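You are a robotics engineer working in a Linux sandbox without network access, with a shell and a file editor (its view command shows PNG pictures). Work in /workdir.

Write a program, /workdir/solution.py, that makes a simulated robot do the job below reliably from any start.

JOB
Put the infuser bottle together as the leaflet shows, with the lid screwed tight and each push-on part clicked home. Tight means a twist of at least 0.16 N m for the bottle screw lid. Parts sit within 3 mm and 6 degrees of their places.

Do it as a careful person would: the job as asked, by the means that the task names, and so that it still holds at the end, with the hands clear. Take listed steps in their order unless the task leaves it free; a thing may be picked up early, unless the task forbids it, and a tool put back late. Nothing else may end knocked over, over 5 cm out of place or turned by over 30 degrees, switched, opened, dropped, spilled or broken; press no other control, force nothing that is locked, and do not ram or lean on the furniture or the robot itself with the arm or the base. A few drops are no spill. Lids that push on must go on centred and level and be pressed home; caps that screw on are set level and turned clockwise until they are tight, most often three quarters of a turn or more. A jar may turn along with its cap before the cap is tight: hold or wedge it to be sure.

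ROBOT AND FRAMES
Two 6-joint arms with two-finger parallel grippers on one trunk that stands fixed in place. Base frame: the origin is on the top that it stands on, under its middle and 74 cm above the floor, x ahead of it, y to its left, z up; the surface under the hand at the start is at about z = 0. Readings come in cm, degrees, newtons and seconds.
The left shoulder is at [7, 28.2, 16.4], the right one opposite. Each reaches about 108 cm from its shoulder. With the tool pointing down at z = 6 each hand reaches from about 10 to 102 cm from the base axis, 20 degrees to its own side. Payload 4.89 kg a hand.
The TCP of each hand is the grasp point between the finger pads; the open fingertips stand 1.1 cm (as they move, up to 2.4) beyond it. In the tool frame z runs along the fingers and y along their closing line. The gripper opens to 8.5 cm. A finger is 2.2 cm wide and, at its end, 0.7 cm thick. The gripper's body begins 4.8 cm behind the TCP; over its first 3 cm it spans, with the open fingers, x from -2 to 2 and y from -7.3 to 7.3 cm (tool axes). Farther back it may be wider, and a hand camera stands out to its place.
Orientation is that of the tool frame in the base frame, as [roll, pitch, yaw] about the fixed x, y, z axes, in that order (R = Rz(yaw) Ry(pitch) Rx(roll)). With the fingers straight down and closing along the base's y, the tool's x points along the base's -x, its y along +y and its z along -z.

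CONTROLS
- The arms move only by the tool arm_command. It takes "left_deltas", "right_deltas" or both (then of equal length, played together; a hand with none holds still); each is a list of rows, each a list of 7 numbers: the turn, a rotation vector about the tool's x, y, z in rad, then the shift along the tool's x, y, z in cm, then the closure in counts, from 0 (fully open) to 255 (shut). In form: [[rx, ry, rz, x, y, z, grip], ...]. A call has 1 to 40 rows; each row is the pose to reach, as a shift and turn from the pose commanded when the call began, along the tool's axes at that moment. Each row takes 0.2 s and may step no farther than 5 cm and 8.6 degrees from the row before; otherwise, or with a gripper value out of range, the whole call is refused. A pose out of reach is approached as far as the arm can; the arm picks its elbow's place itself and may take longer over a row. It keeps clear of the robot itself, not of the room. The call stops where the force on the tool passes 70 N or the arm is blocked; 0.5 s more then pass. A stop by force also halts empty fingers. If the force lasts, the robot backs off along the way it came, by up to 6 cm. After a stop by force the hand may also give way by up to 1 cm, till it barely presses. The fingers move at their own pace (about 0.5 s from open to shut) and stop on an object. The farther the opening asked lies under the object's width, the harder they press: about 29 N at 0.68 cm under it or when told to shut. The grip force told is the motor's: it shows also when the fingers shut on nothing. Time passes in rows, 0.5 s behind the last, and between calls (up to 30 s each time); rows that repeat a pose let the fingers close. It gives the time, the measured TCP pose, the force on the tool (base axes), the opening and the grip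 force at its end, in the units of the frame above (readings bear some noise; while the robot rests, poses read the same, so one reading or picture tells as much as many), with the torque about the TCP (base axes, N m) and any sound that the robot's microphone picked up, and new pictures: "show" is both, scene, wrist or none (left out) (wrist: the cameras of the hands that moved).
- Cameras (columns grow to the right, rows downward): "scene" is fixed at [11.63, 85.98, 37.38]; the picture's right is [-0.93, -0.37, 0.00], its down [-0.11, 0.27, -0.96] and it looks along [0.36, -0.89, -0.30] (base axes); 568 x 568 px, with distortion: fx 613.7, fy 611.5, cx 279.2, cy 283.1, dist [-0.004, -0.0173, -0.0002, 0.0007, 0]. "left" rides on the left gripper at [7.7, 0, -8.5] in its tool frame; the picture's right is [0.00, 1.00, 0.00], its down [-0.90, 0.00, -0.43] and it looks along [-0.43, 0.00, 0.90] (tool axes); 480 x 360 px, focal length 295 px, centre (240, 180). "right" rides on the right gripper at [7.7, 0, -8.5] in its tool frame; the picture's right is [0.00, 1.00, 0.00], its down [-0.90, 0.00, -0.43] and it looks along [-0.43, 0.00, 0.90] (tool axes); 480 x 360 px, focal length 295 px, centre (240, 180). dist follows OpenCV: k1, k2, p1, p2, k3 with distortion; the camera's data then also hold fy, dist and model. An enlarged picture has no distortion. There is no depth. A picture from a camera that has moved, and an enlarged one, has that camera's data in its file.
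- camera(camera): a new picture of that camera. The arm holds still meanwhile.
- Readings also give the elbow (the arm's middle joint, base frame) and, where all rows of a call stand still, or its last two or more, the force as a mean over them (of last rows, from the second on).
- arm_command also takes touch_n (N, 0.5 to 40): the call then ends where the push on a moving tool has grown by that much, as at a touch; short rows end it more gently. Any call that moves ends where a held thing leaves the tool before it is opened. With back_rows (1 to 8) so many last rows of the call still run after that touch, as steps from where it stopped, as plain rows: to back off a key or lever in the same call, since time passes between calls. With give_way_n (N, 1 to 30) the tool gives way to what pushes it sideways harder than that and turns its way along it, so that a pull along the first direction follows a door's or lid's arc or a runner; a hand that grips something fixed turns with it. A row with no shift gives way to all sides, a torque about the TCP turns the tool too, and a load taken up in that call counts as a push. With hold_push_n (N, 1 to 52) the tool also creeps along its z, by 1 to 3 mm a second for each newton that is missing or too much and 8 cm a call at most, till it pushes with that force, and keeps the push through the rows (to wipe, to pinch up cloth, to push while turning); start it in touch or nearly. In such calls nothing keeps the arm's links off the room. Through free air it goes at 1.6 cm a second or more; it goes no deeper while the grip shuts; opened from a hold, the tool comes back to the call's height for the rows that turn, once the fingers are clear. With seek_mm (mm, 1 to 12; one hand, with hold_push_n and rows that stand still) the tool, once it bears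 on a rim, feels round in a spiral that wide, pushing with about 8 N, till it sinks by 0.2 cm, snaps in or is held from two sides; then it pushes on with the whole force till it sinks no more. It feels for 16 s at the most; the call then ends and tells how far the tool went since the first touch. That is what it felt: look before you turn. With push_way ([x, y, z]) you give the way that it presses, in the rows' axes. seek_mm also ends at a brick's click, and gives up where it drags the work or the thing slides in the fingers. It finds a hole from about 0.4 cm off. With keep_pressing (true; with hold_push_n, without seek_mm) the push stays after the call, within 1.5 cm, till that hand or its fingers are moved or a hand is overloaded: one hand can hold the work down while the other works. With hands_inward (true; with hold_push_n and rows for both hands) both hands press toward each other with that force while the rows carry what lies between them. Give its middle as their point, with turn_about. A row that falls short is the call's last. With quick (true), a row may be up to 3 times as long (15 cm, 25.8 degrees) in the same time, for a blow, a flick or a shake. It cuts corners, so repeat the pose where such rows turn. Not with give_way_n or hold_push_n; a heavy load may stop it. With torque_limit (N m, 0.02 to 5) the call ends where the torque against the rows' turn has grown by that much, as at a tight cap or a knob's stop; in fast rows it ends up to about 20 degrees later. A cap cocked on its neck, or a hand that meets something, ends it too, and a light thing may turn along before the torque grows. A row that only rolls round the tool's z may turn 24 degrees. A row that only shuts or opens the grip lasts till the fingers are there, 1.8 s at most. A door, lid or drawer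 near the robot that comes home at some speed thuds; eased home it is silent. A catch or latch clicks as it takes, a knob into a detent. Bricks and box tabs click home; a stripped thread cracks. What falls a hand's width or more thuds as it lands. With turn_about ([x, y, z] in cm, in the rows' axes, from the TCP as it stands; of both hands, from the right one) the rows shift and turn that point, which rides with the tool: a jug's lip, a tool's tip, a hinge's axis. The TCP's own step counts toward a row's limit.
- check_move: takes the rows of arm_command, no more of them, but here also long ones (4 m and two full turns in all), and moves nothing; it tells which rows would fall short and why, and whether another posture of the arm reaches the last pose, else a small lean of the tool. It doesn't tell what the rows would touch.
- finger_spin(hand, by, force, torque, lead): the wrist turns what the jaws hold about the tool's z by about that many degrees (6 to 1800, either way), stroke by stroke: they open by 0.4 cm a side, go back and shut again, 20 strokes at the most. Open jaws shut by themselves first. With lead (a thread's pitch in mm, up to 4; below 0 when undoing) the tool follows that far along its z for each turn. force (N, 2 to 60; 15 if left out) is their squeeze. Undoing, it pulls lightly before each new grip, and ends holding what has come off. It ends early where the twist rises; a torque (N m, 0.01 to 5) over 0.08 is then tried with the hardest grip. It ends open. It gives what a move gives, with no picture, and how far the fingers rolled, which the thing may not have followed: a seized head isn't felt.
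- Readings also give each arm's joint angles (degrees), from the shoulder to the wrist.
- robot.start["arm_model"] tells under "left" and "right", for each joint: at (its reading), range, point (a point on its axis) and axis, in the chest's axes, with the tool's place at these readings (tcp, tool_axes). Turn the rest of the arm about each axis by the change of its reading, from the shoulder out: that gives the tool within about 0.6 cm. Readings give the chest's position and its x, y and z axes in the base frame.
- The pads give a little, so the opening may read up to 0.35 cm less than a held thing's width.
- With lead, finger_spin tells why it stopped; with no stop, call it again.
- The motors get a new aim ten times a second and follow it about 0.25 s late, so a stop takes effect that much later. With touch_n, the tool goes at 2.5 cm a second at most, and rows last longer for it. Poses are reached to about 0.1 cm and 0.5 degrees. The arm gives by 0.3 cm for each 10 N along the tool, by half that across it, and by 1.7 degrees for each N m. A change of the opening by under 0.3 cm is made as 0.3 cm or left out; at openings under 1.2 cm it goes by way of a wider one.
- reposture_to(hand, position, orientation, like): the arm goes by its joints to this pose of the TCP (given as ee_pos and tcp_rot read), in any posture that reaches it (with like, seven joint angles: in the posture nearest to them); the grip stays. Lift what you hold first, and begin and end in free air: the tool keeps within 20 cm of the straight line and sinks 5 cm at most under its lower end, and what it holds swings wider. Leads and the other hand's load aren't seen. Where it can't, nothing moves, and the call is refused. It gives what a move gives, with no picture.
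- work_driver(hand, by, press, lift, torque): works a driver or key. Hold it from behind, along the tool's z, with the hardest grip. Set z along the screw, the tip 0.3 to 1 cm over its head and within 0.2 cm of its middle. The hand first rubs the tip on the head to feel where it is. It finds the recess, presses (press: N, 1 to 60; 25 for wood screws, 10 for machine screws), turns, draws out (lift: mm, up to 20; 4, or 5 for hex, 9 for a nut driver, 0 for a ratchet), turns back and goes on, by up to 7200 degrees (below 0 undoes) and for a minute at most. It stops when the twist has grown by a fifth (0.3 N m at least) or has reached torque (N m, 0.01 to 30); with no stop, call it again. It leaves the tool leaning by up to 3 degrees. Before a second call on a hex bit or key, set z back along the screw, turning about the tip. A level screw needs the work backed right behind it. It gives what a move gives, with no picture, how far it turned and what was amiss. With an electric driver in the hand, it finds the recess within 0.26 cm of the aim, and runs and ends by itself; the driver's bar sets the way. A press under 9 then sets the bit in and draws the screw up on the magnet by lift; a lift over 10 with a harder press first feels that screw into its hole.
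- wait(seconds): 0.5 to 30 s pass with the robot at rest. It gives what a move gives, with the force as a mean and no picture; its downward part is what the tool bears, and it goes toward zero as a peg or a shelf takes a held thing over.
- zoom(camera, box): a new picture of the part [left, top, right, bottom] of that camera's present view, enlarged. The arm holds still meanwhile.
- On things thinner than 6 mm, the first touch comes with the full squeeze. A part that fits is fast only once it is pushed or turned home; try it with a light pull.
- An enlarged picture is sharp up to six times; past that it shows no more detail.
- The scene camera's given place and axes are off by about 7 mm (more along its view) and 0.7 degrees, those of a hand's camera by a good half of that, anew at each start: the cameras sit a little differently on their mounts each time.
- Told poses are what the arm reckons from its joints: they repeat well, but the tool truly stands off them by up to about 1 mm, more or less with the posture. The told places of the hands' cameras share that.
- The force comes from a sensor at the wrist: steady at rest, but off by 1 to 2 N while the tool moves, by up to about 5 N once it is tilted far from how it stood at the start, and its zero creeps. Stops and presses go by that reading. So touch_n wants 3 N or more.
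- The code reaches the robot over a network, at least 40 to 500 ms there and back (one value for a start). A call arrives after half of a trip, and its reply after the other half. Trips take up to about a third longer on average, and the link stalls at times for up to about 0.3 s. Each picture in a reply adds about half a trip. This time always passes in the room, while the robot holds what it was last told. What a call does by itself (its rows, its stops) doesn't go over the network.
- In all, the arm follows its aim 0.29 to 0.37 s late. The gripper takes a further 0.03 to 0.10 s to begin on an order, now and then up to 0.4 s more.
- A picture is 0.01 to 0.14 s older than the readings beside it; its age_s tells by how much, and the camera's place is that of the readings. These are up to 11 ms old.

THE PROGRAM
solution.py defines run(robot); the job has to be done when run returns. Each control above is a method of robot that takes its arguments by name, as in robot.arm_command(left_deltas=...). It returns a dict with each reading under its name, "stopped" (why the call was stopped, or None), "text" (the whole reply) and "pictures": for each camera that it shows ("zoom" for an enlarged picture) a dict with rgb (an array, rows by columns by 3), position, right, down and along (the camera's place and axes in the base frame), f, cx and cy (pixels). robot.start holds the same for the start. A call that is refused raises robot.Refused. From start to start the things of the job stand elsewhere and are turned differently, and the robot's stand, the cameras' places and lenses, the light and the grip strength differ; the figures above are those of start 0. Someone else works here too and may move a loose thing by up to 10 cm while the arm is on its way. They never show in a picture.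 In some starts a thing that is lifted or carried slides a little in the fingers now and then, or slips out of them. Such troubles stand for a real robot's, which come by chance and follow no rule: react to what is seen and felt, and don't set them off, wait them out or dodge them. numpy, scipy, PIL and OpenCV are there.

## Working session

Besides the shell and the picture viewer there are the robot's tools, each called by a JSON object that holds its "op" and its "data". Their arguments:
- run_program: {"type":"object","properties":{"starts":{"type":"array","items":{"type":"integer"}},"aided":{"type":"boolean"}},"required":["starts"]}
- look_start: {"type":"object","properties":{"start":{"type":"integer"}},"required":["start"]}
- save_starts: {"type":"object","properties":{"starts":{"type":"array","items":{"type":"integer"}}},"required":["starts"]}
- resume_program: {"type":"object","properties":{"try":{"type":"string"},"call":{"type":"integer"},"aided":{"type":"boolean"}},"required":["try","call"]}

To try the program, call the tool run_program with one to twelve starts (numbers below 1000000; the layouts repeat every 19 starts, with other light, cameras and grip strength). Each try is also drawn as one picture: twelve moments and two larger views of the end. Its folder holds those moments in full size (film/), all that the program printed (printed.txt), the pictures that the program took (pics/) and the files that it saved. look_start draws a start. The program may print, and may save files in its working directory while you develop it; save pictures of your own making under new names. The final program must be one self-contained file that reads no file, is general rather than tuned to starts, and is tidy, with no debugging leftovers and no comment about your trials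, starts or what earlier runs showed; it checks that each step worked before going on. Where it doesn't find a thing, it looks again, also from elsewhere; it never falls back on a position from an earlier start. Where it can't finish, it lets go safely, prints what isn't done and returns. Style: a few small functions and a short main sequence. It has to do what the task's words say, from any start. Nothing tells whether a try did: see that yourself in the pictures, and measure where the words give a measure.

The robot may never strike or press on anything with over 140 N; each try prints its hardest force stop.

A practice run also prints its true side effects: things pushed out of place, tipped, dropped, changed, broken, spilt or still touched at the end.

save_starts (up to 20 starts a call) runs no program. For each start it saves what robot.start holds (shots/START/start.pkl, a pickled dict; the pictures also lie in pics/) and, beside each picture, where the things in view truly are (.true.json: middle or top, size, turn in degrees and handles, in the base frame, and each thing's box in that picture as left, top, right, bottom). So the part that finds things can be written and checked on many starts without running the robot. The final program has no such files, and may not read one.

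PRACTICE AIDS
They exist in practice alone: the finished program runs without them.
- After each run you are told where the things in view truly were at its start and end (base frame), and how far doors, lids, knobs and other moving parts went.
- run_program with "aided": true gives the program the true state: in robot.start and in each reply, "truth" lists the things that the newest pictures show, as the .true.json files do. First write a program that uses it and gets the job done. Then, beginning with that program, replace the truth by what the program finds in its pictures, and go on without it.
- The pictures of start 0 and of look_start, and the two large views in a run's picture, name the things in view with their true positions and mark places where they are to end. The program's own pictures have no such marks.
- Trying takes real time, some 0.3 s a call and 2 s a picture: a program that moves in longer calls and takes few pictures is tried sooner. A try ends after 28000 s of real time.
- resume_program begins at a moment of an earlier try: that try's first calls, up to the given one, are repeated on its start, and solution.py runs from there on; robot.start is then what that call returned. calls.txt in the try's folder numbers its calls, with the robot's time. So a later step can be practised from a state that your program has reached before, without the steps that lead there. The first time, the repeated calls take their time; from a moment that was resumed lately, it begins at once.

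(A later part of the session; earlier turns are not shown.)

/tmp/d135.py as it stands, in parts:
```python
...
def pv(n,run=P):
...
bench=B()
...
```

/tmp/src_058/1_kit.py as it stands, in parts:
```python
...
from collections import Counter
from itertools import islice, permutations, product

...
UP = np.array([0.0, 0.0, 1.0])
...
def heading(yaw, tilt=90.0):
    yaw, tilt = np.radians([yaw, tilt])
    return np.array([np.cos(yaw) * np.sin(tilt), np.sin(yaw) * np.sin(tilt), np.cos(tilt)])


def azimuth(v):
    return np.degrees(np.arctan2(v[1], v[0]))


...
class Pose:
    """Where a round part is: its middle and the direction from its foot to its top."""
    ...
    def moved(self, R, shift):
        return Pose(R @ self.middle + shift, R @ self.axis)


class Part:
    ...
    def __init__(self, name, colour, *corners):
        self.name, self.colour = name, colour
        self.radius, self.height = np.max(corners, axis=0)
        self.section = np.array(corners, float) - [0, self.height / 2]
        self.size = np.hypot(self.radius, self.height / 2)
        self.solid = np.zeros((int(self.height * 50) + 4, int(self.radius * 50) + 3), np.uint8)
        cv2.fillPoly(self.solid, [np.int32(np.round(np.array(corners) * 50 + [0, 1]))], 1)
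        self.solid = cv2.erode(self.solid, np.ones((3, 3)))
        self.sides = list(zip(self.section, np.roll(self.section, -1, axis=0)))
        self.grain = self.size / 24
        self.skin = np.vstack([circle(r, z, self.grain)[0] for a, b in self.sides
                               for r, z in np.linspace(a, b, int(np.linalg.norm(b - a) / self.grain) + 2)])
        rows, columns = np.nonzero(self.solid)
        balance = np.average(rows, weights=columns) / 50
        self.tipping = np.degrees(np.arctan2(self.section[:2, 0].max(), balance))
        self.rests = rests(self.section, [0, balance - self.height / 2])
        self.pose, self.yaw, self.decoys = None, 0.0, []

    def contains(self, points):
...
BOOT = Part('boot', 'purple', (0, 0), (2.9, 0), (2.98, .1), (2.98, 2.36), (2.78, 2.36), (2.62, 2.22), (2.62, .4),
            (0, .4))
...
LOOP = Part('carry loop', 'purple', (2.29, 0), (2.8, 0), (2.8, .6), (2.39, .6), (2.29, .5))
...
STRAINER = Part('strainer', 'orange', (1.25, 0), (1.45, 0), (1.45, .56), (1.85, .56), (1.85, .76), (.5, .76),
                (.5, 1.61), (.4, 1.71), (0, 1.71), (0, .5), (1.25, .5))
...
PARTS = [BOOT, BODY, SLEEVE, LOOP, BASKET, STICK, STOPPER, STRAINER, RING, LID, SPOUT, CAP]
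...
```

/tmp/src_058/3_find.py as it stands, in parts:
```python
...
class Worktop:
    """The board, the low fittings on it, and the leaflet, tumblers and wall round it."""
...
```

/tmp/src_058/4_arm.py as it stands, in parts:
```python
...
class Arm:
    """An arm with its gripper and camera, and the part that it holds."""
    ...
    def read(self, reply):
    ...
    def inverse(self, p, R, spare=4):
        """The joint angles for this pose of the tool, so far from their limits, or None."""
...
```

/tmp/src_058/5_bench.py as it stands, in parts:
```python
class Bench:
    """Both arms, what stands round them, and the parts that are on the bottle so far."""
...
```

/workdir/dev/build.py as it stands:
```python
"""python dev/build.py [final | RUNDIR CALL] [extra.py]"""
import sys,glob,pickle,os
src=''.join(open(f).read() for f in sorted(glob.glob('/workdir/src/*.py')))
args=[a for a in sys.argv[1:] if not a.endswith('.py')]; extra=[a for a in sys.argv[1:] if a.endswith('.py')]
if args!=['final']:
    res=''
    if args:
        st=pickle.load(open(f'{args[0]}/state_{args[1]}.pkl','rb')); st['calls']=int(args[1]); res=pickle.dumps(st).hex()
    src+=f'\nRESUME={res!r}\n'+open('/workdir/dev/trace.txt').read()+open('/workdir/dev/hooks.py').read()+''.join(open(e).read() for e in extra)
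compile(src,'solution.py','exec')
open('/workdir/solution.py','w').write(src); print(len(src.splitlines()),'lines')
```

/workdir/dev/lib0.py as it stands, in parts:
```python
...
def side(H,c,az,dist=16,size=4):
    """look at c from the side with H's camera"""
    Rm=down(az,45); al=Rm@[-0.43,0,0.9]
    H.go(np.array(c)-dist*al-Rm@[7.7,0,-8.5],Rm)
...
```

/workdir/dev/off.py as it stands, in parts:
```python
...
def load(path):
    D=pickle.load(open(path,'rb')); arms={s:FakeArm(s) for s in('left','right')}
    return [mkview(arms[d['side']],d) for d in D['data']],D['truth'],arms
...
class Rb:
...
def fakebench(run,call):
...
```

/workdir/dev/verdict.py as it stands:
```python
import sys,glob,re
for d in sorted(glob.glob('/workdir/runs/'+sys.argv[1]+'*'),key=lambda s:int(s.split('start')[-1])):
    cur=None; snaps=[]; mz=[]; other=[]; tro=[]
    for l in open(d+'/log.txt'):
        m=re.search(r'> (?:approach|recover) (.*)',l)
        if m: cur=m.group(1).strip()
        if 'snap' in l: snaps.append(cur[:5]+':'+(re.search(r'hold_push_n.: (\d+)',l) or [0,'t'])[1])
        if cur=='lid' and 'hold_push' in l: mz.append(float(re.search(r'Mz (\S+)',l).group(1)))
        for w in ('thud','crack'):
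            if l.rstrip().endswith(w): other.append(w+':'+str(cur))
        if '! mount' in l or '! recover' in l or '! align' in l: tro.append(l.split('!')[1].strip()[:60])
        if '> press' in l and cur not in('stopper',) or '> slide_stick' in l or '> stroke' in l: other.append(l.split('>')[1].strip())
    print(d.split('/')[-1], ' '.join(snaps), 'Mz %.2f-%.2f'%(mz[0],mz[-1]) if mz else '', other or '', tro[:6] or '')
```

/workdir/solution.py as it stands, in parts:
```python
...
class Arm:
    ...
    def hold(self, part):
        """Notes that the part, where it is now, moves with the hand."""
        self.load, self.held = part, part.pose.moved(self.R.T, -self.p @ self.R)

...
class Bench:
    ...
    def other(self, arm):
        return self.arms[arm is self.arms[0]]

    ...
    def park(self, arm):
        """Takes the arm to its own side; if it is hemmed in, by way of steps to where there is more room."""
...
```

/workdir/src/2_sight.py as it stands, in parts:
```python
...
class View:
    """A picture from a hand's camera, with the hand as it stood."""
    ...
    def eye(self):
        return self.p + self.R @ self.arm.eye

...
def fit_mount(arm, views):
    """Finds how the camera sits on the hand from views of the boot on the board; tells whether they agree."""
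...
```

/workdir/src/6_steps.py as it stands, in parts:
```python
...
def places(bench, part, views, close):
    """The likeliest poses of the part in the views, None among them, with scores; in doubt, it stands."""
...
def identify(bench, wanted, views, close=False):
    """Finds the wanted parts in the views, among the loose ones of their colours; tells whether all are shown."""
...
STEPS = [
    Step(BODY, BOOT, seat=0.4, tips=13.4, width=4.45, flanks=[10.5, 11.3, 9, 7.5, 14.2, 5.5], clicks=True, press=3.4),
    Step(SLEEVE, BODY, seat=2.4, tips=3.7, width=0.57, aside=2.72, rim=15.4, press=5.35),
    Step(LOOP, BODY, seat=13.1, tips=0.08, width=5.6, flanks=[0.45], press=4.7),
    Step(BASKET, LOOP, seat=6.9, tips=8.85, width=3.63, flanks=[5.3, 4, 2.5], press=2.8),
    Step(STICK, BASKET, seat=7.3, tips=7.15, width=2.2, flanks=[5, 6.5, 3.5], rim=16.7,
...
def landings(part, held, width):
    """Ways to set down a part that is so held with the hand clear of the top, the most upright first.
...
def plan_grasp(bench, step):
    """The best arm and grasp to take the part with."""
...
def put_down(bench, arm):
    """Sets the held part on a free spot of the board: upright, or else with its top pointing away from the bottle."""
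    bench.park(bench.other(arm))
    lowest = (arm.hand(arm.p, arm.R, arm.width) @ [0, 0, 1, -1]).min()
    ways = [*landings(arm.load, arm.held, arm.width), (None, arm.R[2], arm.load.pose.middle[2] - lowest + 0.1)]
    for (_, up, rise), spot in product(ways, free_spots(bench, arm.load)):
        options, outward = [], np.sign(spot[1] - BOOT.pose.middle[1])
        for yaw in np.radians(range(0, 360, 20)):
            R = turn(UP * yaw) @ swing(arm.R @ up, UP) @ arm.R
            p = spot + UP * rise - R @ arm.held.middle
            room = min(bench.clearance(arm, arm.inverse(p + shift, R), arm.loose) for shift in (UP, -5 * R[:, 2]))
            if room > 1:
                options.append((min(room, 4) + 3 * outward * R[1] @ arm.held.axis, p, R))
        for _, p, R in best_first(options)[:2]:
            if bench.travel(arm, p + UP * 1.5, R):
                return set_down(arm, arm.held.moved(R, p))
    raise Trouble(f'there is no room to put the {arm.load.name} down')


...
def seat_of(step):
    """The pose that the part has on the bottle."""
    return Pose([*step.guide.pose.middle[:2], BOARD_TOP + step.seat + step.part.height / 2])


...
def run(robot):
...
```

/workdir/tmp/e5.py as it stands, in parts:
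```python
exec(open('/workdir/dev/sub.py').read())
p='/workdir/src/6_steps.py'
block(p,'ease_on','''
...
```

```bash
cd /workdir && cat > /tmp/r135.py <<'EOF'
import os,sys
os.environ['OMP_NUM_THREADS']='1'
exec(open('/tmp/d135.py').read().split("if __name__")[0])
cv2.setNumThreads(1)
from multiprocessing import Pool
def one(run):
    ns=sorted(int(os.path.basename(f)[:-9]) for f in glob.glob(run+'/pics/*_zoom.png'))[:8]
    out=run[-12:]
    for old in (1,0):
        vs=[pv(n,run+'/pics/') for n in ns]
        if old:
            for v in vs:
                h,s,_=cv2.split(cv2.cvtColor(np.exp(v.log)/255,cv2.COLOR_RGB2HSV)); v.masks['orange']=np.float32((h>5)&(h<34)&(s>.68))
        bench.top=Worktop(vs); bench.bottle=[BOOT]
        for p in PARTS: p.pose=None
        t=time.time(); pl=places(bench,STRAINER,vs,False)[1:]
        out+=' | '+' '.join(f'{s:.2f}{q.middle}t{q.tilt:.0f}' for s,q in pl)+f' {time.time()-t:.0f}s'
    return out
with Pool(os.cpu_count()) as P_:
    for o in P_.imap(one,sorted(glob.glob('/workdir/runs/05[68]_start*'))): print(o)
EOF
nproc; time python /tmp/r135.py
```

```text
2
[27.75  3.75]
056_start120 | 0.29[32.51 -7.82  2.11]t0 3s | 0.43[32.54 -7.85  2.21]t0 3s
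056_start121 | 0.16[ 27.87 -13.38   2.62]t0 0.11[ 28.17 -13.37   1.69]t145 2s | 0.27[ 28.04 -13.5    1.43]t0 0.23[ 27.12 -13.48   2.61]t1 3s
056_start122 | 0.37[ 32.69 -18.31   2.42]t0 0.20[ 32.44 -18.22   1.5 ]t148 3s | 0.48[ 32.69 -18.3    2.43]t0 0.17[ 32.59 -18.27   1.56]t139 4s
056_start123 | 0.22[27.4  -8.07  2.49]t0 0.14[27.63 -7.88  1.3 ]t146 2s | 0.55[27.43 -8.08  2.53]t0 2s
056_start124 | 0.37[ 32.3  -17.71   2.78]t0 0.34[ 32.48 -17.88   1.88]t1 3s | 0.60[ 32.29 -17.71   2.77]t0 0.28[ 32.48 -17.84   1.59]t179 3s
056_start125 | 0.42[36.95 -8.24  2.49]t0 3s | 0.48[36.97 -8.23  2.45]t0 3s
056_start126 | 0.22[ 28.3  -22.84   1.95]t148 0.15[ 28.03 -23.     2.81]t1 2s | 0.52[ 28.01 -22.97   2.89]t0 0.21[ 27.77 -22.96   1.8 ]t141 1s
056_start127 | 0.31[ 32.54 -17.55   2.8 ]t1 0.17[ 32.75 -17.79   1.82]t145 3s | 0.51[ 32.63 -17.63   2.76]t1 0.20[ 32.52 -17.74   1.84]t153 4s
056_start128 | 0.35[ 38.28 -13.64   2.6 ]t1 0.21[ 38.14 -13.36   1.72]t144 5s | 0.44[ 38.28 -13.65   2.6 ]t1 0.19[ 38.23 -13.37   1.58]t147 5s
056_start129 | 0.53[ 37.16 -22.54   2.53]t0 2s | 0.69[ 37.16 -22.54   2.52]t0 0.27[ 37.13 -22.72   1.67]t155 3s
056_start130 | 0.56[ 37.54 -22.85   2.71]t0 0.26[ 37.49 -23.13   1.74]t152 3s | 0.61[ 37.53 -22.85   2.71]t0 0.25[ 37.67 -23.07   1.82]t147 2s
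056_start131 | 0.55[ 37.3  -23.31   2.8 ]t0 0.27[ 37.45 -23.07   1.82]t152 2s | 0.66[ 37.3  -23.31   2.8 ]t0 0.27[ 37.46 -23.55   1.89]t148 3s
058_start132 | 0.24[ 27.   -17.83   2.77]t0 0.18[ 27.71 -17.67   1.86]t1 2s | 0.40[ 27.   -17.81   2.75]t1 0.28[ 27.73 -17.7    1.89]t1 2s
058_start133 | 0.37[37.99 -8.    1.72]t0 0.23[37.8  -8.76  2.93]t1 3s | 0.41[37.7  -8.19  2.42]t0 0.21[37.79 -8.04  1.4 ]t180 3s
058_start134 | 0.23[ 28.02 -13.17   1.58]t0 0.20[ 27.93 -13.1    3.11]t0 2s | 0.45[ 27.94 -12.7    2.42]t0 2s
058_start135 | 0.22[27.93 -8.13  1.9 ]t1 2s | 0.45[27.93 -8.13  1.97]t1 2s
058_start136 | 0.26[ 27.6  -22.94   2.87]t0 0.20[ 27.86 -22.72   1.88]t149 1s | 0.50[ 27.57 -22.97   3.01]t0 0.24[ 27.56 -23.26   2.02]t151 1s
058_start137 | 0.29[32.34 -8.21  2.54]t0 0.16[32.61 -8.47  1.66]t145 3s | 0.53[32.31 -8.22  2.55]t0 0.20[32.57 -8.53  1.51]t146 3s
058_start138 | 0.35[ 32.79 -18.33   2.86]t0 0.19[ 32.83 -17.99   1.85]t149 4s | 0.44[ 32.79 -18.33   2.85]t0 0.20[ 32.81 -18.03   1.93]t148 5s
058_start139 | 0.24[31.95 -8.37  2.47]t0 4s | 0.47[31.97 -8.37  2.44]t1 0.19[32.35 -8.5   1.5 ]t145 4s
058_start140 | 0.18[ 27.95 -12.83   1.5 ]t0 0.12[ 27.93 -12.77   2.6 ]t0 3s | 0.45[ 28.   -12.82   1.41]t0 0.18[ 28.45 -13.37   2.74]t1 0.17[ 27.46 -11.64   2.53]t1 4s
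058_start141 | 0.18[ 32.63 -17.52   1.95]t147 4s | 0.40[ 32.23 -17.57   2.71]t0 5s
058_start142 | 0.19[27.69 -7.84  1.88]t0 2s | 0.70[27.7  -7.8   1.98]t0 2s
058_start143 | 0.41[ 32.74 -18.01   2.71]t1 0.21[ 32.94 -18.14   1.82]t154 3s | 0.48[ 32.73 -18.02   2.73]t1 0.22[ 32.73 -18.21   1.87]t158 4s
real	1m48.312s
user	3m0.005s
sys	0m5.827s
```

{"op": "save_starts", "data": {"starts": [135]}}

```text
shots/135: start.pkl, pics/000_scene.true.json, pics/000_right.true.json, pics/000_left.true.json
```

```bash
cd /workdir && sed -n 120,140p dev/hooks.py; P=runs/058_start135/pics; for n in 034 041 045 048 052 056 059 065 069 073 076 080 083 088 092 098 101 117; do python -c "
import json;d=json.load(open('$P/${n}_zoom.json'));print('$n',d['position'],d['along'],d['f'])"; done; sed -n 34,104p runs/058_start135/calls.txt | awk '{printf "%s:%s ",$1,substr($4,1,1)}'
```

```text
        r.start = {**robot.start, **st['start'], 'pictures': {s: dict(f=st['f'], position=z, right=z, down=z, along=z) for s in ('left', 'right')}}
    t = _tm.process_time()
    try: _run0(r)
    except Exception as e: _say(_tb.format_exc() if not isinstance(e, Trouble) else ''); print('EXC', repr(e))
    finally:
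        _pk.dump(_REC, open('views.pkl', 'wb')); _say('END cpu %.0f' % (_tm.process_time() - t))
_so0 = stick_offset
def stick_offset(bench, arm, step):
    r = _so0(bench, arm, step)
    _say('OFFSET', step.part.name, '%.2f' % np.linalg.norm(r), r[:2], *(['true', np.subtract(_T['ice stick']['centre'], _T['basket']['centre'])[:2], 'stopper', _T.get('stopper', {}).get('centre'), 'basket', _T['basket']['centre']] if 'ice stick' in _T else []))
    return r
034 [28.67, -33.06, 43.37] [0.0985, 0.0031, -0.9951] 295.4
041 [31.55, 1.15, 21.75] [-0.073, 0.4245, -0.9025] 799.6
045 [16.68, -15.37, 30.94] [-0.0729, 0.423, -0.9032] 1376.7
048 [16.42, 4.07, 38.59] [0.4287, -0.004, -0.9034] 1477.1
052 [11.41, 3.88, 22.01] [0.4278, 0.0011, -0.9039] 958.1
056 [26.7, 11.53, 21.75] [0.2797, -0.3311, -0.9012] 805.7
059 [11.7, 10.21, 22.37] [0.2774, -0.3305, -0.9021] 975.7
065 [17.34, 9.61, 22.48] [-0.0742, -0.4277, -0.9008] 805.7
069 [36.75, 19.96, 31.67] [-0.0711, -0.4231, -0.9032] 1363.4
073 [16.08, 4.05, 39.4] [0.4326, -0.0035, -0.9016] 1477.1
076 [11.11, 4.02, 22.66] [0.4311, -0.0028, -0.9023] 949.5
080 [15.59, 5.27, 22.56] [0.2743, 0.3331, -0.9021] 805.7
083 [19.55, -9.05, 23.05] [0.2766, 0.3266, -0.9038] 971.2
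088 [46.78, 30.18, 29.3] [-0.3048, -0.3062, -0.9019] 469.5
092 [31.98, 15.33, 29.22] [0.3113, 0.3036, -0.9005] 468.0
098 [34.53, 27.79, 21.59] [0.4211, -0.4447, -0.7904] 393.9
101 [30.64, 31.71, 18.33] [0.4237, -0.4413, -0.791] 409.0
117 [34.49, 38.57, 21.27] [0.0494, -0.7785, -0.6257] 295.4
34:a 35:z 36:c 37:a 38:z 39:c 40:a 41:z 42:c 43:a 44:z 45:c 46:a 47:z 48:c 49:a 50:z 51:c 52:a 53:c 54:a 55:z 56:c 57:a 58:z 59:c 60:a 61:z 62:c 63:a 64:z 65:c 66:a 67:z 68:c 69:a 70:z 71:c 72:a 73:z 74:c 75:a 76:z 77:c 78:c 79:c 80:a 81:z 82:c 83:a 84:z 85:a 86:a 87:a 88:a 89:a 90:a 91:a 92:a 93:a 94:a 95:a 96:c 97:a 98:z 99:a 100:a 101:a 102:a 103:a 104:a 
```

```bash
cd /workdir && cat > /tmp/s135.py <<'EOF'
exec(open('/workdir/dev/off.py').read())
from PIL import Image
import os
R_='/workdir/runs/058_start135/'
ns=sorted(int(os.path.basename(f)[:-9]) for f in glob.glob(R_+'pics/*_zoom.png'))
L=[l.split() for l in open(R_+'calls.txt')]
zs=[int(l[0]) for l in L if l[-1]=='zoom']
m=dict(zip(ns,zs)); print(len(ns),len(zs),[(n,m[n]) for n in ns if 500<n<570])
for l in L[m[530]-1:m[555]]: print(*l,end=' | ')
r=Rb(); r.start=pickle.load(open('/workdir/shots/135/start.pkl','rb')); b=Bench(r)
told={a:(a.eye.copy(),a.lens.copy()) for a in b.arms}
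def pv(n,a):
    d=json.load(open(f'{R_}pics/{n:03d}_zoom.json')); u,_,vt=np.linalg.svd(np.column_stack([d['right'],d['down'],d['along']]))
    a.R=u@vt@told[a][1].T; a.p=np.array(d['position'])-a.R@told[a][0]; a.width=8.5
    return View(a,dict(d,rgb=np.array(Image.open(f'{R_}pics/{n:03d}_zoom.png').convert('RGB'))))
l,rr=b.arms
views=[pv(n,l) for n in (7,10,13,17)]+[pv(n,rr) for n in (24,27,31,34)]
b.top=Worktop(views); print(identify(b,[BOOT],views),BOOT.pose.middle)
for a,k in ((rr,(41,45,48,52,56,59)),(l,(65,69,73,76,80,83))):
    vs=[pv(n,a) for n in k]; print([fit_mount(a,vs) for _ in range(3)],a.eye,BOOT.pose.middle)
for s in STEPS[:6]: s.part.pose=seat_of(s); b.bottle.append(s.part)
LOOP.yaw=-90
views=[pv(n,l) for n in (552,555,558,561)]+[pv(n,rr) for n in (568,571,574,577)]
identify(b,PARTS[7:],views)
for p in PARTS: print(p.name,p.pose and (p.pose.middle,round(p.pose.tilt)))
STRAINER.pose=None
st=dict(poses={p.name:p.pose and (p.pose.middle,p.pose.axis) for p in PARTS},bottle=[p.name for p in b.bottle],yaw=-90,top=b.top.__dict__,arms=[(a.eye,a.lens,8.5) for a in b.arms],start={'arm_model':r.start['arm_model']},f=l.f)
os.makedirs('/tmp/st135',exist_ok=True); pickle.dump(st,open(f'/tmp/st135/state_{m[552]}.pkl','wb')); print(m[552])
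EOF
time python /tmp/s135.py
```

```text
572 572 [(501, 457), (504, 460), (517, 473), (520, 476), (526, 482), (530, 485), (544, 499), (552, 507), (555, 510), (558, 513), (561, 516), (568, 522)]
485 716.6 s zoom | 486 718.3 s arm_command | 487 719.5 s arm_command | 488 720.7 s arm_command | 489 722.1 s arm_command | 490 723.4 s arm_command | 491 724.6 s arm_command | 492 725.8 s arm_command | 493 727.4 s arm_command | 494 728.8 s arm_command | 495 730.0 s arm_command | 496 731.2 s arm_command | 497 731.5 s check_move | 498 734.5 s arm_command | 499 734.6 s zoom | 500 734.9 s check_move | 501 736.1 s arm_command | 502 736.3 s check_move | 503 740.9 s arm_command | 504 742.3 s arm_command | 505 742.5 s check_move | 506 744.1 s arm_command | 507 744.2 s zoom | 508 744.5 s check_move | 509 746.9 s arm_command | 510 747.0 s zoom | True [23.78  3.94  1.39]
[np.True_, np.True_, np.True_] [ 8.57  0.18 -8.67] [23.49  3.94  2.08]
[np.True_, np.True_, np.True_] [ 7.76  0.09 -9.36] [23.68  4.08  2.08]
boot (array([23.68,  4.08,  2.08]), 0)
body (array([23.68,  4.08,  8.8 ]), 0)
sleeve (array([23.68,  4.08,  5.78]), 0)
carry loop (array([23.68,  4.08, 14.3 ]), 0)
basket (array([23.68,  4.08, 12.65]), 0)
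ice stick (array([23.68,  4.08, 12.04]), 0)
stopper (array([23.68,  4.08, 16.36]), 0)
strainer (array([19.61,  6.98,  1.98]), 0)
seal ring (array([19.01, -8.  ,  1.92]), 0)
lid (array([38.97,  7.59,  3.22]), 1)
spout (array([10.63, -1.2 ,  1.07]), 1)
cap (array([40.39, -5.42,  1.94]), 3)
507
real	0m30.686s
user	0m49.950s
sys	0m0.327s
```

```bash
cd /workdir && cp /tmp/st135/state_507.pkl /tmp/st135/state_506.pkl && python dev/build.py /tmp/st135 506
```

```text
1762 lines
```

{"op": "resume_program", "data": {"try": "058_start135", "call": 506, "aided": true}}

```text
start 135: the program ran to its end; ended at 1448 s after 442 calls; force stops 0; side effects: none; picture: runs/060_start135/film.png
truly, at the start (base frame, cm): grip sleeve middle [28.4, 21.4, 3.4], turned -37.0 degrees; carry loop middle [19.0, 32.2, 2.0], turned -90.0 degrees; infuser basket middle [49.0, 32.7, 2.0], turned -85.0 degrees; ice stick middle [40.3, 14.1, 4.8], turned 61.0 degrees; seal ring middle [19.0, -8.0, 2.0], turned -90.0 degrees; bottle body middle [39.2, 22.6, 3.5], turned 163.0 degrees; ice stick stopper middle [30.4, -19.8, 1.9], turned 143.0 degrees; strainer middle [27.5, -8.0, 2.6], turned -90.0 degrees; bottle screw lid middle [38.8, 7.5, 3.3], turned 59.0 degrees; drinking spout middle [10.7, -1.2, 1.4], turned -156.0 degrees; spout cap middle [40.3, -5.4, 2.1], turned 171.0 degrees; yellow stock tumbler middle [58.5, 50.5, 4.5], turned 90.0 degrees; green stock tumbler middle [57.0, 59.0, 4.5], turned 90.0 degrees; blue stock tumbler middle [48.5, 57.5, 4.5], turned 90.0 degrees; bottle leaflet middle [54.8, 4.0, 13.3], turned -90.0 degrees; purple stock tumbler middle [58.0, -42.5, 4.5], turned 90.0 degrees
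truly, at the end (base frame, cm): grip sleeve middle [23.5, 4.0, 5.8], turned -78.0 degrees; carry loop middle [23.5, 2.5, 14.4], turned -90.0 degrees; infuser basket middle [23.6, 4.0, 12.7], turned 61.0 degrees; bottle body middle [23.5, 4.0, 8.8], turned 49.0 degrees; bottle screw lid middle [23.5, 4.0, 17.2], turned -162.0 degrees; drinking spout middle [23.5, 4.0, 20.3], turned -172.0 degrees; spout cap middle [23.5, 4.0, 21.0], turned -174.0 degrees; purple stock tumbler middle [58.0, -42.5, 4.5], turned 90.0 degrees; red stock tumbler middle [57.5, -51.0, 4.5], turned 90.0 degrees; blue stock tumbler middle [48.5, 57.5, 4.5], turned 90.0 degrees; yellow stock tumbler middle [58.5, 50.5, 4.5], turned 90.0 degrees; green stock tumbler middle [57.0, 59.0, 4.5], turned 90.0 degrees
the bottle is assembled
```

View /workdir/runs/060_start135/film.png

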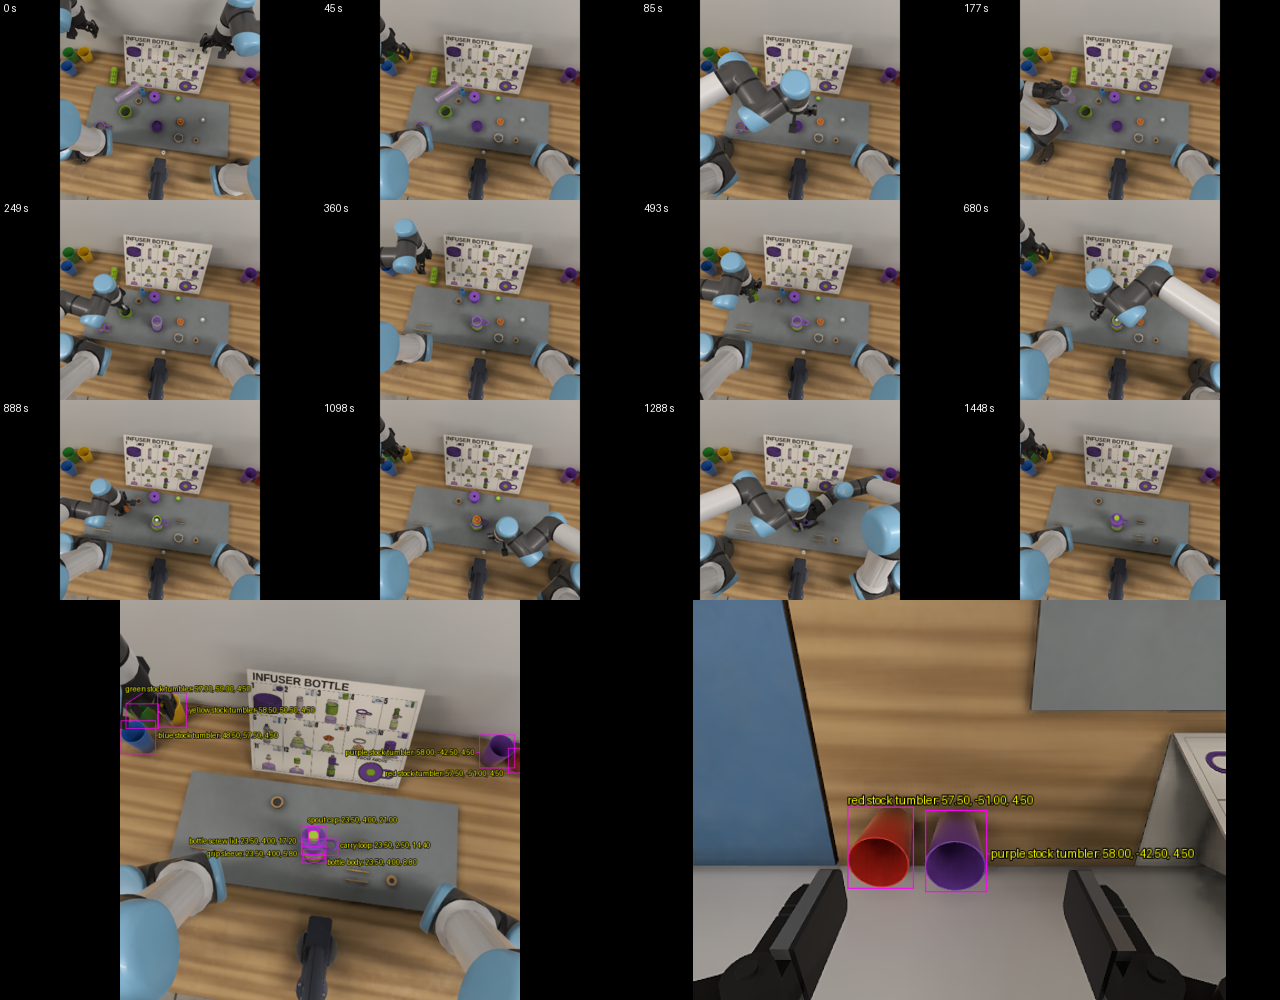

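```bash
cd /workdir; python dev/verdict.py 060 2>&1 | tail -8; grep -n "strainer\|!\|put_down\|set_down" runs/060_start135/log.txt | cut -c1-190 | head -70
```

```text
060_start135 strai:22 spout:14 cap:14 Mz 0.03-0.28 ['press_round seal ring right'] 
1:[506 0s]  > approach strainer
2:[506 0s]   > search strainer
5:[536 771s]    = identify strainer [19.73  7.15  2.28] tilt 0.7 err [0.13 0.15 0.48] true tilt 180 -> True
6:[542 788s]     cand strainer score 0.33 lik 0.90 [19.59  7.21  2.05] tilt 0.4 err [-0.01  0.21  0.25] true tilt 180
7:[542 788s]     cand strainer score 0.44 lik 0.92 [19.56  7.18  1.73] tilt 179.5 err [-0.04  0.18 -0.07] true tilt 180 az 111 true yaw -144.0
8:[542 788s]     cand strainer score 0.27 lik 0.72 [19.64  7.03  1.75] tilt 147.4 err [ 0.04  0.03 -0.05] true tilt 180 az 66 true yaw -144.0
9:[542 788s]     cand strainer score 0.30 lik 0.72 [19.43  6.8   2.15] tilt 149.8 err [-0.17 -0.2   0.35] true tilt 180 az -150 true yaw -144.0
10:[542 788s]     cand strainer score 0.28 lik 0.71 [19.51  6.68  1.87] tilt 149.0 err [-0.09 -0.32  0.07] true tilt 180 az -94 true yaw -144.0
11:[542 788s]     cand strainer score 0.26 lik 0.64 [19.82  7.15  1.92] tilt 143.7 err [0.22 0.15 0.12] true tilt 180 az -1 true yaw -144.0
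12:[542 788s]     cand strainer score 0.33 lik 0.91 [19.52  7.11  2.35] tilt 1.8 err [-0.08  0.11  0.55] true tilt 180
13:[542 788s]     cand strainer score 0.29 lik 0.78 [19.4   7.18  2.62] tilt 22.2 err [-0.2   0.18  0.82] true tilt 180 az 173 true yaw -144.0
14:[542 788s]     cand strainer score 0.28 lik 0.77 [19.55  7.06  2.41] tilt 23.5 err [-0.05  0.06  0.61] true tilt 180 az -94 true yaw -144.0
15:[542 788s]     cand strainer score 0.26 lik 0.63 [19.66  7.47  1.84] tilt 27.7 err [0.06 0.47 0.04] true tilt 180 az 87 true yaw -144.0
16:[542 788s]    = identify strainer [19.56  7.18  1.73] tilt 179.5 err [-0.04  0.18 -0.07] true tilt 180 az 111 true yaw -144.0 -> True
17:[546 799s]   = plan_grasp strainer [19.56  7.18  1.73] tilt 179.5 err [-0.04  0.18 -0.07] true tilt 180 az 111 true yaw -144.0 -> ('left', (330, 25, 0.66), 'w 3.68')
18:[552 814s]   fit approach strainer [10, 11] score 0.69 moved [ 0.26 -0.25  0.07] [19.82  6.93  1.8 ] tilt 179.5 err [ 0.22 -0.07 -0.  ] true tilt 180 az -29 true yaw -144.0
19:[552 814s]   fit approach strainer [10, 11] score 0.69 moved [ 0.26 -0.25  0.07] [19.82  6.93  1.8 ] tilt 179.5 err [ 0.22 -0.07 -0.  ] true tilt 180 az -27 true yaw -144.0
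20:[552 814s]   fit approach strainer [11] score 0.72 moved [-0.  0.  0.] [19.82  6.94  1.8 ] tilt 179.5 err [ 0.22 -0.06 -0.  ] true tilt 180 az -31 true yaw -144.0
21:[552 814s]   fit approach strainer [10, 11] score 0.70 moved [ 0.   -0.01 -0.  ] [19.82  6.93  1.79] tilt 179.5 err [ 0.22 -0.07 -0.01] true tilt 180 az -32 true yaw -144.0
22:[552 814s]  > pick strainer left
25:[561 828s]  > put_down strainer left
26:[564 835s]    fit check_load strainer [12] score 0.40 moved [-0.02 -0.05  0.11] [30.7  21.62  3.46] tilt 146.4 err [-0.   -0.28 -0.24] true tilt 147 az 90 true yaw 150.0
27:[564 835s]    fit check_load strainer [12] score 0.40 moved [-0.02 -0.04  0.14] [30.7  21.63  3.48] tilt 146.4 err [-0.   -0.27 -0.22] true tilt 147 az 90 true yaw 150.0
28:[564 835s]    fit check_load strainer [12] score 0.42 moved [-0.03 -0.07  0.07] [30.69 21.6   3.42] tilt 146.6 err [-0.01 -0.3  -0.28] true tilt 147 az 90 true yaw 150.0
29:[564 835s]   = check_load strainer [30.72 21.67  3.35] tilt 146.8 err [ 0.02 -0.23 -0.35] true tilt 147 az 90 true yaw 150.0 -> 
34:[572 850s] = mount strainer [30.79 21.75  1.53] tilt 146.8 err [ 0.09 -0.15 -2.17] true tilt 147 az 90 true yaw 150.0 -> False
35:[572 850s]  > approach strainer
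36:[578 862s]    cand strainer score 0.42 lik 0.95 [30.56 21.81  1.92] tilt 147.2 err [-0.14 -0.09  0.12] true tilt 148 az 89 true yaw 151.0
37:[578 862s]    cand strainer score 0.35 lik 0.93 [30.67 21.58  2.65] tilt 34.1 err [-0.03 -0.32  0.85] true tilt 148 az -86 true yaw 151.0
38:[578 862s]   = identify strainer [30.56 21.81  1.92] tilt 147.2 err [-0.14 -0.09  0.12] true tilt 148 az 89 true yaw 151.0 -> True
39:[582 867s]   = plan_grasp strainer [30.56 21.81  1.92] tilt 147.2 err [-0.14 -0.09  0.12] true tilt 148 az 89 true yaw 151.0 -> ('left', (180, -12, 0.66), 'w 3.68')
40:[588 876s]   fit approach strainer [15, 16] score 0.69 moved [ 0.07  0.28 -0.11] [30.63 22.09  1.8 ] tilt 147.8 err [-0.07  0.19  0.  ] true tilt 148 az 90 true yaw 151.0
41:[588 876s]   fit approach strainer [15, 16] score 0.69 moved [ 0.07  0.28 -0.12] [30.63 22.09  1.8 ] tilt 147.8 err [-0.07  0.19  0.  ] true tilt 148 az 90 true yaw 151.0
42:[588 876s]   fit approach strainer [16] score 0.77 moved [ 0.01  0.   -0.  ] [30.63 22.09  1.8 ] tilt 147.8 err [-0.07  0.19  0.  ] true tilt 148 az 90 true yaw 151.0
43:[588 876s]   fit approach strainer [15, 16] score 0.69 moved [-0.01 -0.    0.  ] [30.63 22.09  1.8 ] tilt 147.8 err [-0.07  0.19  0.  ] true tilt 148 az 90 true yaw 151.0
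44:[588 876s]  > pick strainer left
47:[598 891s]  > put_down strainer left
48:[601 893s]    fit check_load strainer [17] score 0.59 moved [0.04 0.01 0.03] [30.82 21.72  3.42] tilt 146.9 err [ 0.02  0.22 -0.08] true tilt 147 az 89 true yaw 150.0
49:[601 893s]    fit check_load strainer [17] score 0.60 moved [0.04 0.01 0.03] [30.82 21.72  3.43] tilt 146.9 err [ 0.02  0.22 -0.07] true tilt 147 az 89 true yaw 150.0
50:[601 893s]    fit check_load strainer [17] score 0.60 moved [0.04 0.01 0.04] [30.82 21.72  3.44] tilt 146.6 err [ 0.02  0.22 -0.06] true tilt 147 az 90 true yaw 150.0
51:[601 893s]   = check_load strainer [30.78 21.71  3.4 ] tilt 147.1 err [-0.02  0.21 -0.1 ] true tilt 147 az 89 true yaw 150.0 -> 
56:[611 909s] = mount strainer [30.74 21.73  1.76] tilt 147.1 err [-0.06  0.23 -1.74] true tilt 147 az 90 true yaw 150.0 -> False
57:[611 909s]  > approach strainer
58:[618 928s]    cand strainer score 0.43 lik 0.95 [30.75 21.4   1.88] tilt 147.5 err [-0.15 -0.1   0.08] true tilt 148 az 89 true yaw 151.0
59:[618 928s]    cand strainer score 0.35 lik 0.94 [30.74 21.19  2.2 ] tilt 32.3 err [-0.16 -0.31  0.4 ] true tilt 148 az -91 true yaw 151.0
60:[618 928s]   = identify strainer [30.75 21.4   1.88] tilt 147.5 err [-0.15 -0.1   0.08] true tilt 148 az 89 true yaw 151.0 -> True
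61:[622 933s]   = plan_grasp strainer [30.75 21.4   1.88] tilt 147.5 err [-0.15 -0.1   0.08] true tilt 148 az 89 true yaw 151.0 -> ('left', (180, -12, 0.66), 'w 3.68')
62:[628 941s]   fit approach strainer [20, 21] score 0.71 moved [ 0.09  0.3  -0.1 ] [30.84 21.69  1.79] tilt 147.8 err [-0.06  0.19 -0.01] true tilt 148 az 90 true yaw 151.0
63:[628 941s]   fit approach strainer [20, 21] score 0.71 moved [ 0.09  0.3  -0.1 ] [30.84 21.69  1.79] tilt 147.8 err [-0.06  0.19 -0.01] true tilt 148 az 90 true yaw 151.0
64:[628 941s]   fit approach strainer [21] score 0.78 moved [-0.01  0.   -0.  ] [30.83 21.69  1.79] tilt 147.8 err [-0.07  0.19 -0.01] true tilt 148 az 90 true yaw 151.0
65:[628 941s]   fit approach strainer [20, 21] score 0.70 moved [ 0.01 -0.   -0.  ] [30.84 21.69  1.79] tilt 147.8 err [-0.06  0.19 -0.01] true tilt 148 az 90 true yaw 151.0
66:[628 941s]  > pick strainer left
69:[637 955s]  > put_down strainer left
70:[640 957s]    fit check_load strainer [22] score 0.63 moved [-0.03 -0.    0.04] [30.68 21.8   3.51] tilt 146.7 err [-0.02  0.2  -0.09] true tilt 147 az 90 true yaw 151.0
71:[640 957s]    fit check_load strainer [22] score 0.63 moved [-0.03 -0.    0.05] [30.68 21.79  3.52] tilt 146.6 err [-0.02  0.19 -0.08] true tilt 147 az 90 true yaw 151.0
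72:[640 957s]    fit check_load strainer [22] score 0.63 moved [-0.03 -0.01  0.06] [30.68 21.79  3.53] tilt 146.5 err [-0.02  0.19 -0.07] true tilt 147 az 90 true yaw 151.0
73:[640 957s]   = check_load strainer [30.7  21.8   3.47] tilt 146.8 err [ 0.    0.2  -0.13] true tilt 147 az 90 true yaw 151.0 -> 
78:[648 971s] = mount strainer [30.79 21.71  1.76] tilt 146.8 err [ 0.09  0.11 -1.84] true tilt 147 az 90 true yaw 151.0 -> False
79:[648 971s]  > approach strainer
80:[655 989s]    cand strainer score 0.28 lik 0.60 [31.22 21.69  1.66] tilt 3.6 err [ 0.52 -0.01 -0.14] true tilt 148
81:[655 989s]    cand strainer score 0.39 lik 0.91 [30.8  21.72  2.15] tilt 141.7 err [0.1  0.02 0.35] true tilt 148 az 29 true yaw 147.0
82:[655 989s]    cand strainer score 0.29 lik 0.81 [30.87 21.66  1.92] tilt 150.7 err [ 0.17 -0.04  0.12] true tilt 148 az -20 true yaw 147.0
83:[655 989s]    cand strainer score 0.26 lik 0.81 [30.82 21.75  1.9 ] tilt 173.8 err [0.12 0.05 0.1 ] true tilt 148 az -25 true yaw 147.0
84:[655 989s]    cand strainer score 0.26 lik 0.68 [30.9  21.77  1.74] tilt 149.5 err [ 0.2   0.07 -0.06] true tilt 148 az 84 true yaw 147.0
85:[655 989s]    cand strainer score 0.38 lik 0.80 [30.77 21.79  2.26] tilt 22.4 err [0.07 0.09 0.46] true tilt 148 az 136 true yaw 147.0
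86:[655 989s]    cand strainer score 0.30 lik 0.86 [30.42 21.55  2.87] tilt 27.4 err [-0.28 -0.15  1.07] true tilt 148 az -131 true yaw 147.0
87:[655 989s]   = identify strainer [30.8  21.72  2.15] tilt 141.7 err [0.1  0.02 0.35] true tilt 148 az 29 true yaw 147.0 -> True
88:[657 989s]   = plan_grasp strainer [30.8  21.72  2.15] tilt 141.7 err [0.1  0.02 0.35] true tilt 148 az 29 true yaw 147.0 -> ('left', (180, -54, 0.66), 'w 3.68')
89:[663 998s]   fit approach strainer [25, 26] score 0.68 moved [ 0.01  0.06 -0.46] [30.81 21.78  1.7 ] tilt 147.4 err [ 0.11  0.08 -0.1 ] true tilt 148 az 28 true yaw 147.0
90:[663 998s]   fit approach strainer [25, 26] score 0.68 moved [ 0.01  0.06 -0.46] [30.81 21.78  1.69] tilt 147.5 err [ 0.11  0.08 -0.11] true tilt 148 az 28 true yaw 147.0
```

```bash
cd /workdir && grep -n "plan_grasp\|check:" runs/060_start135/log.txt | cut -c1-200 | head -14; cat > /tmp/g135.py <<'EOF'
import os
os.environ['OMP_NUM_THREADS']='1'
exec(open('/workdir/dev/off.py').read())
from multiprocessing import Pool
def follow(self,poses,**o):
    self.p,self.R=poses[-1]; self.joints=self.inverse(self.p,self.R,-1); return None
Arm.follow=follow
def one(a):
    spot,az=a
    b=fakebench('060_start135',506); LOOP.yaw=-90
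    STRAINER.pose=Pose([*spot,1.83],heading(az,147))
    try:
        arm,g=plan_grasp(b,STEPS[6]); return f'{az}:{arm.side[0]}{g.style[:2]}->{next(landings(STRAINER,g.held,g.width),[180])[0]:.0f}'
    except Trouble as e: return f'{az}:none'
with Pool(2) as P:
    for spot in ((30.7,21.7),(34.7,27),(30.7,-20)):
        print(spot,*P.map(one,[(spot,az*int(np.sign(spot[1]))) for az in (0,30,60,90,120,150,210,270,330)]),flush=True)
EOF
timeout 150 python /tmp/g135.py
```

```text
17:[546 799s]   = plan_grasp strainer [19.56  7.18  1.73] tilt 179.5 err [-0.04  0.18 -0.07] true tilt 180 az 111 true yaw -144.0 -> ('left', (330, 25, 0.66), 'w 3.68')
39:[582 867s]   = plan_grasp strainer [30.56 21.81  1.92] tilt 147.2 err [-0.14 -0.09  0.12] true tilt 148 az 89 true yaw 151.0 -> ('left', (180, -12, 0.66), 'w 3.68')
61:[622 933s]   = plan_grasp strainer [30.75 21.4   1.88] tilt 147.5 err [-0.15 -0.1   0.08] true tilt 148 az 89 true yaw 151.0 -> ('left', (180, -12, 0.66), 'w 3.68')
88:[657 989s]   = plan_grasp strainer [30.8  21.72  2.15] tilt 141.7 err [0.1  0.02 0.35] true tilt 148 az 29 true yaw 147.0 -> ('left', (180, -54, 0.66), 'w 3.68')
112:[687 1040s]   = plan_grasp strainer [29.66 20.94  1.77] tilt 0.2 err [ 0.16 -0.16 -0.03] true tilt 0 -> ('left', (330, 0, 0.66), 'w 0.99')
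136:[727 1092s]   = plan_grasp seal ring [19.01 -8.    1.92] tilt 0.5 err [ 0.01 -0.   -0.08] true tilt 0 -> ('right', (15, 0, np.float64(0.235)), 'w 1.95')
168:[788 1188s]   = plan_grasp lid [38.97  7.59  3.22] tilt 0.6 err [ 0.17  0.09 -0.08] true tilt 0 -> ('left', (330, 0, np.float64(2.345)), 'w 5.55')
219:[864 1338s]    check: row 20 (row 20: the arm would meet the r ... (row 20: the arm would meet the robot's body; short by 2.2 cm and 0.0 degrees; no clear posture reaches the la
220:[866 1338s]   = plan_grasp spout [10.63 -1.2   1.07] tilt 0.6 err [-0.07 -0.   -0.33] true tilt 0 -> ('right', (45, 0, 2.3), 'w 1.41')
243:[904 1390s]   = plan_grasp cap [40.39 -5.42  1.94] tilt 3.0 err [ 0.09 -0.02 -0.16] true tilt 0 -> ('right', (30, 0, np.float64(1.14)), 'w 2.30')
(30.7, 21.7) 0:l(180, -35)->147 30:l(180, -54)->48 60:l(180, -54)->48 90:l(180, -12)->147 120:r(0, 35)->48 150:l(0, 0)->147 210:l(180, -54)->48 270:l(0, 35)->48 330:r(0, 45)->48
(34.7, 27) 0:l(180, -35)->147 30:l(180, -54)->48 60:l(180, -54)->48 90:l(180, -54)->48 120:l(0, 12)->147 150:l(0, 0)->147 210:l(0, 12)->147 270:l(180, -54)->48 330:l(0, 35)->48
(30.7, -20) 0:r(0, 35)->48 -30:r(180, -54)->48 -60:r(180, -54)->48 -90:r(0, 12)->147 -120:l(0, 35)->48 -150:r(0, 0)->147 -210:r(180, -54)->48 -270:r(0, 45)->48 -330:l(0, 45)->48
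```

```bash
cd /workdir && python - <<'EOF'
def rep(p,old,new):
    s=open(p).read(); assert s.count(old)==1,(p,old); open(p,'w').write(s.replace(old,new))
rep('src/1_kit.py','from itertools import islice,','from itertools import cycle, islice,')
rep('src/1_kit.py','        self.pose, self.yaw, self.decoys = None, 0.0, []\n','        self.pose, self.yaw, self.decoys, self.bearings = None, 0.0, [], cycle((90, 45, 120))\n')
rep('src/6_steps.py','''board: upright, or else with its top pointing away from the bottle."""
    bench.park(bench.other(arm))
''','''board: upright, or else pointing outward, each time another way."""
    bench.park(bench.other(arm))
    bearing = next(arm.load.bearings)
''')
rep('src/6_steps.py','options, outward = [], np.sign(spot[1] - BOOT.pose.middle[1])','options, outward = [], heading(np.copysign(bearing, spot[1] - BOOT.pose.middle[1]))')
rep('src/6_steps.py','3 * outward * R[1] @ arm.held.axis','3 * outward @ R @ arm.held.axis')
EOF
python dev/build.py final && python dev/lint.py; diff /tmp/final_058.py solution.py
cat > /tmp/p135.py <<'EOF'
exec(open('/workdir/dev/off.py').read())
def follow(self,poses,**o):
    self.p,self.R=poses[-1]; self.joints=self.inverse(self.p,self.R,-1)
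    if self.load: self.load.pose=self.held.moved(self.R,self.p)
Arm.follow=follow
def set_down(arm,pose):
    part=arm.load; arm.load=None; part.pose=pose; arm.follow([(arm.p-arm.R[:,2]*4,arm.R)])
b=fakebench('060_start135',506); LOOP.yaw=-90
STRAINER.pose=Pose([19.6,7,1.76],-UP)
for k in range(5):
    arm,g=plan_grasp(b,STEPS[6]); arm.follow([(g.p,g.R)]); arm.width=arm.opening=g.width; arm.loose=g.enter; arm.hold(STRAINER); arm.follow([(g.p+UP*4,g.R)])
    put_down(b,arm); q=STRAINER.pose; print(g.style,q.middle,round(q.tilt),round(azimuth(q.axis)))
    if q.tilt<STRAINER.tipping: break
EOF
timeout 100 python /tmp/p135.py; cp solution.py /tmp/final_061.py; rm -rf /tmp/src_061; cp -r src /tmp/src_061
```

```text
1629 lines
unused globals set()
unused attrs set()
1629 lines
3c3
< from itertools import islice, permutations, product
---
> from itertools import cycle, islice, permutations, product
101c101
<         self.pose, self.yaw, self.decoys = None, 0.0, []
---
>         self.pose, self.yaw, self.decoys, self.bearings = None, 0.0, [], cycle((90, 45, 120))
248c248,250
<                 found = (hue > low) & (hue < high) & (strength > (0.68 if colour == 'orange' else 0.3))
---
>                 # Orange is stronger than wood, or, where it shines, redder.
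>                 least = np.interp(hue, [21, 27], [0.3, 0.68]) if colour == 'orange' else 0.3
>                 found = (hue > low) & (hue < high) & (strength > least)
1160c1162
<     """Sets the held part on a free spot of the board: upright, or else with its top pointing away from the bottle."""
---
>     """Sets the held part on a free spot of the board: upright, or else pointing outward, each time another way."""
1161a1164
>     bearing = next(arm.load.bearings)
1165c1168
<         options, outward = [], np.sign(spot[1] - BOOT.pose.middle[1])
---
>         options, outward = [], heading(np.copysign(bearing, spot[1] - BOOT.pose.middle[1]))
1171c1174
<                 options.append((min(room, 4) + 3 * outward * R[1] @ arm.held.axis, p, R))
---
>                 options.append((min(room, 4) + 3 * outward @ R @ arm.held.axis, p, R))
(330, 25, 0.66) [30.75 21.75  1.93] 147 90
(0, 12, 0.66) [30.75 21.75  1.93] 147 50
(180, -62, 0.66) [30.75 21.75  2.57] 39 30
```

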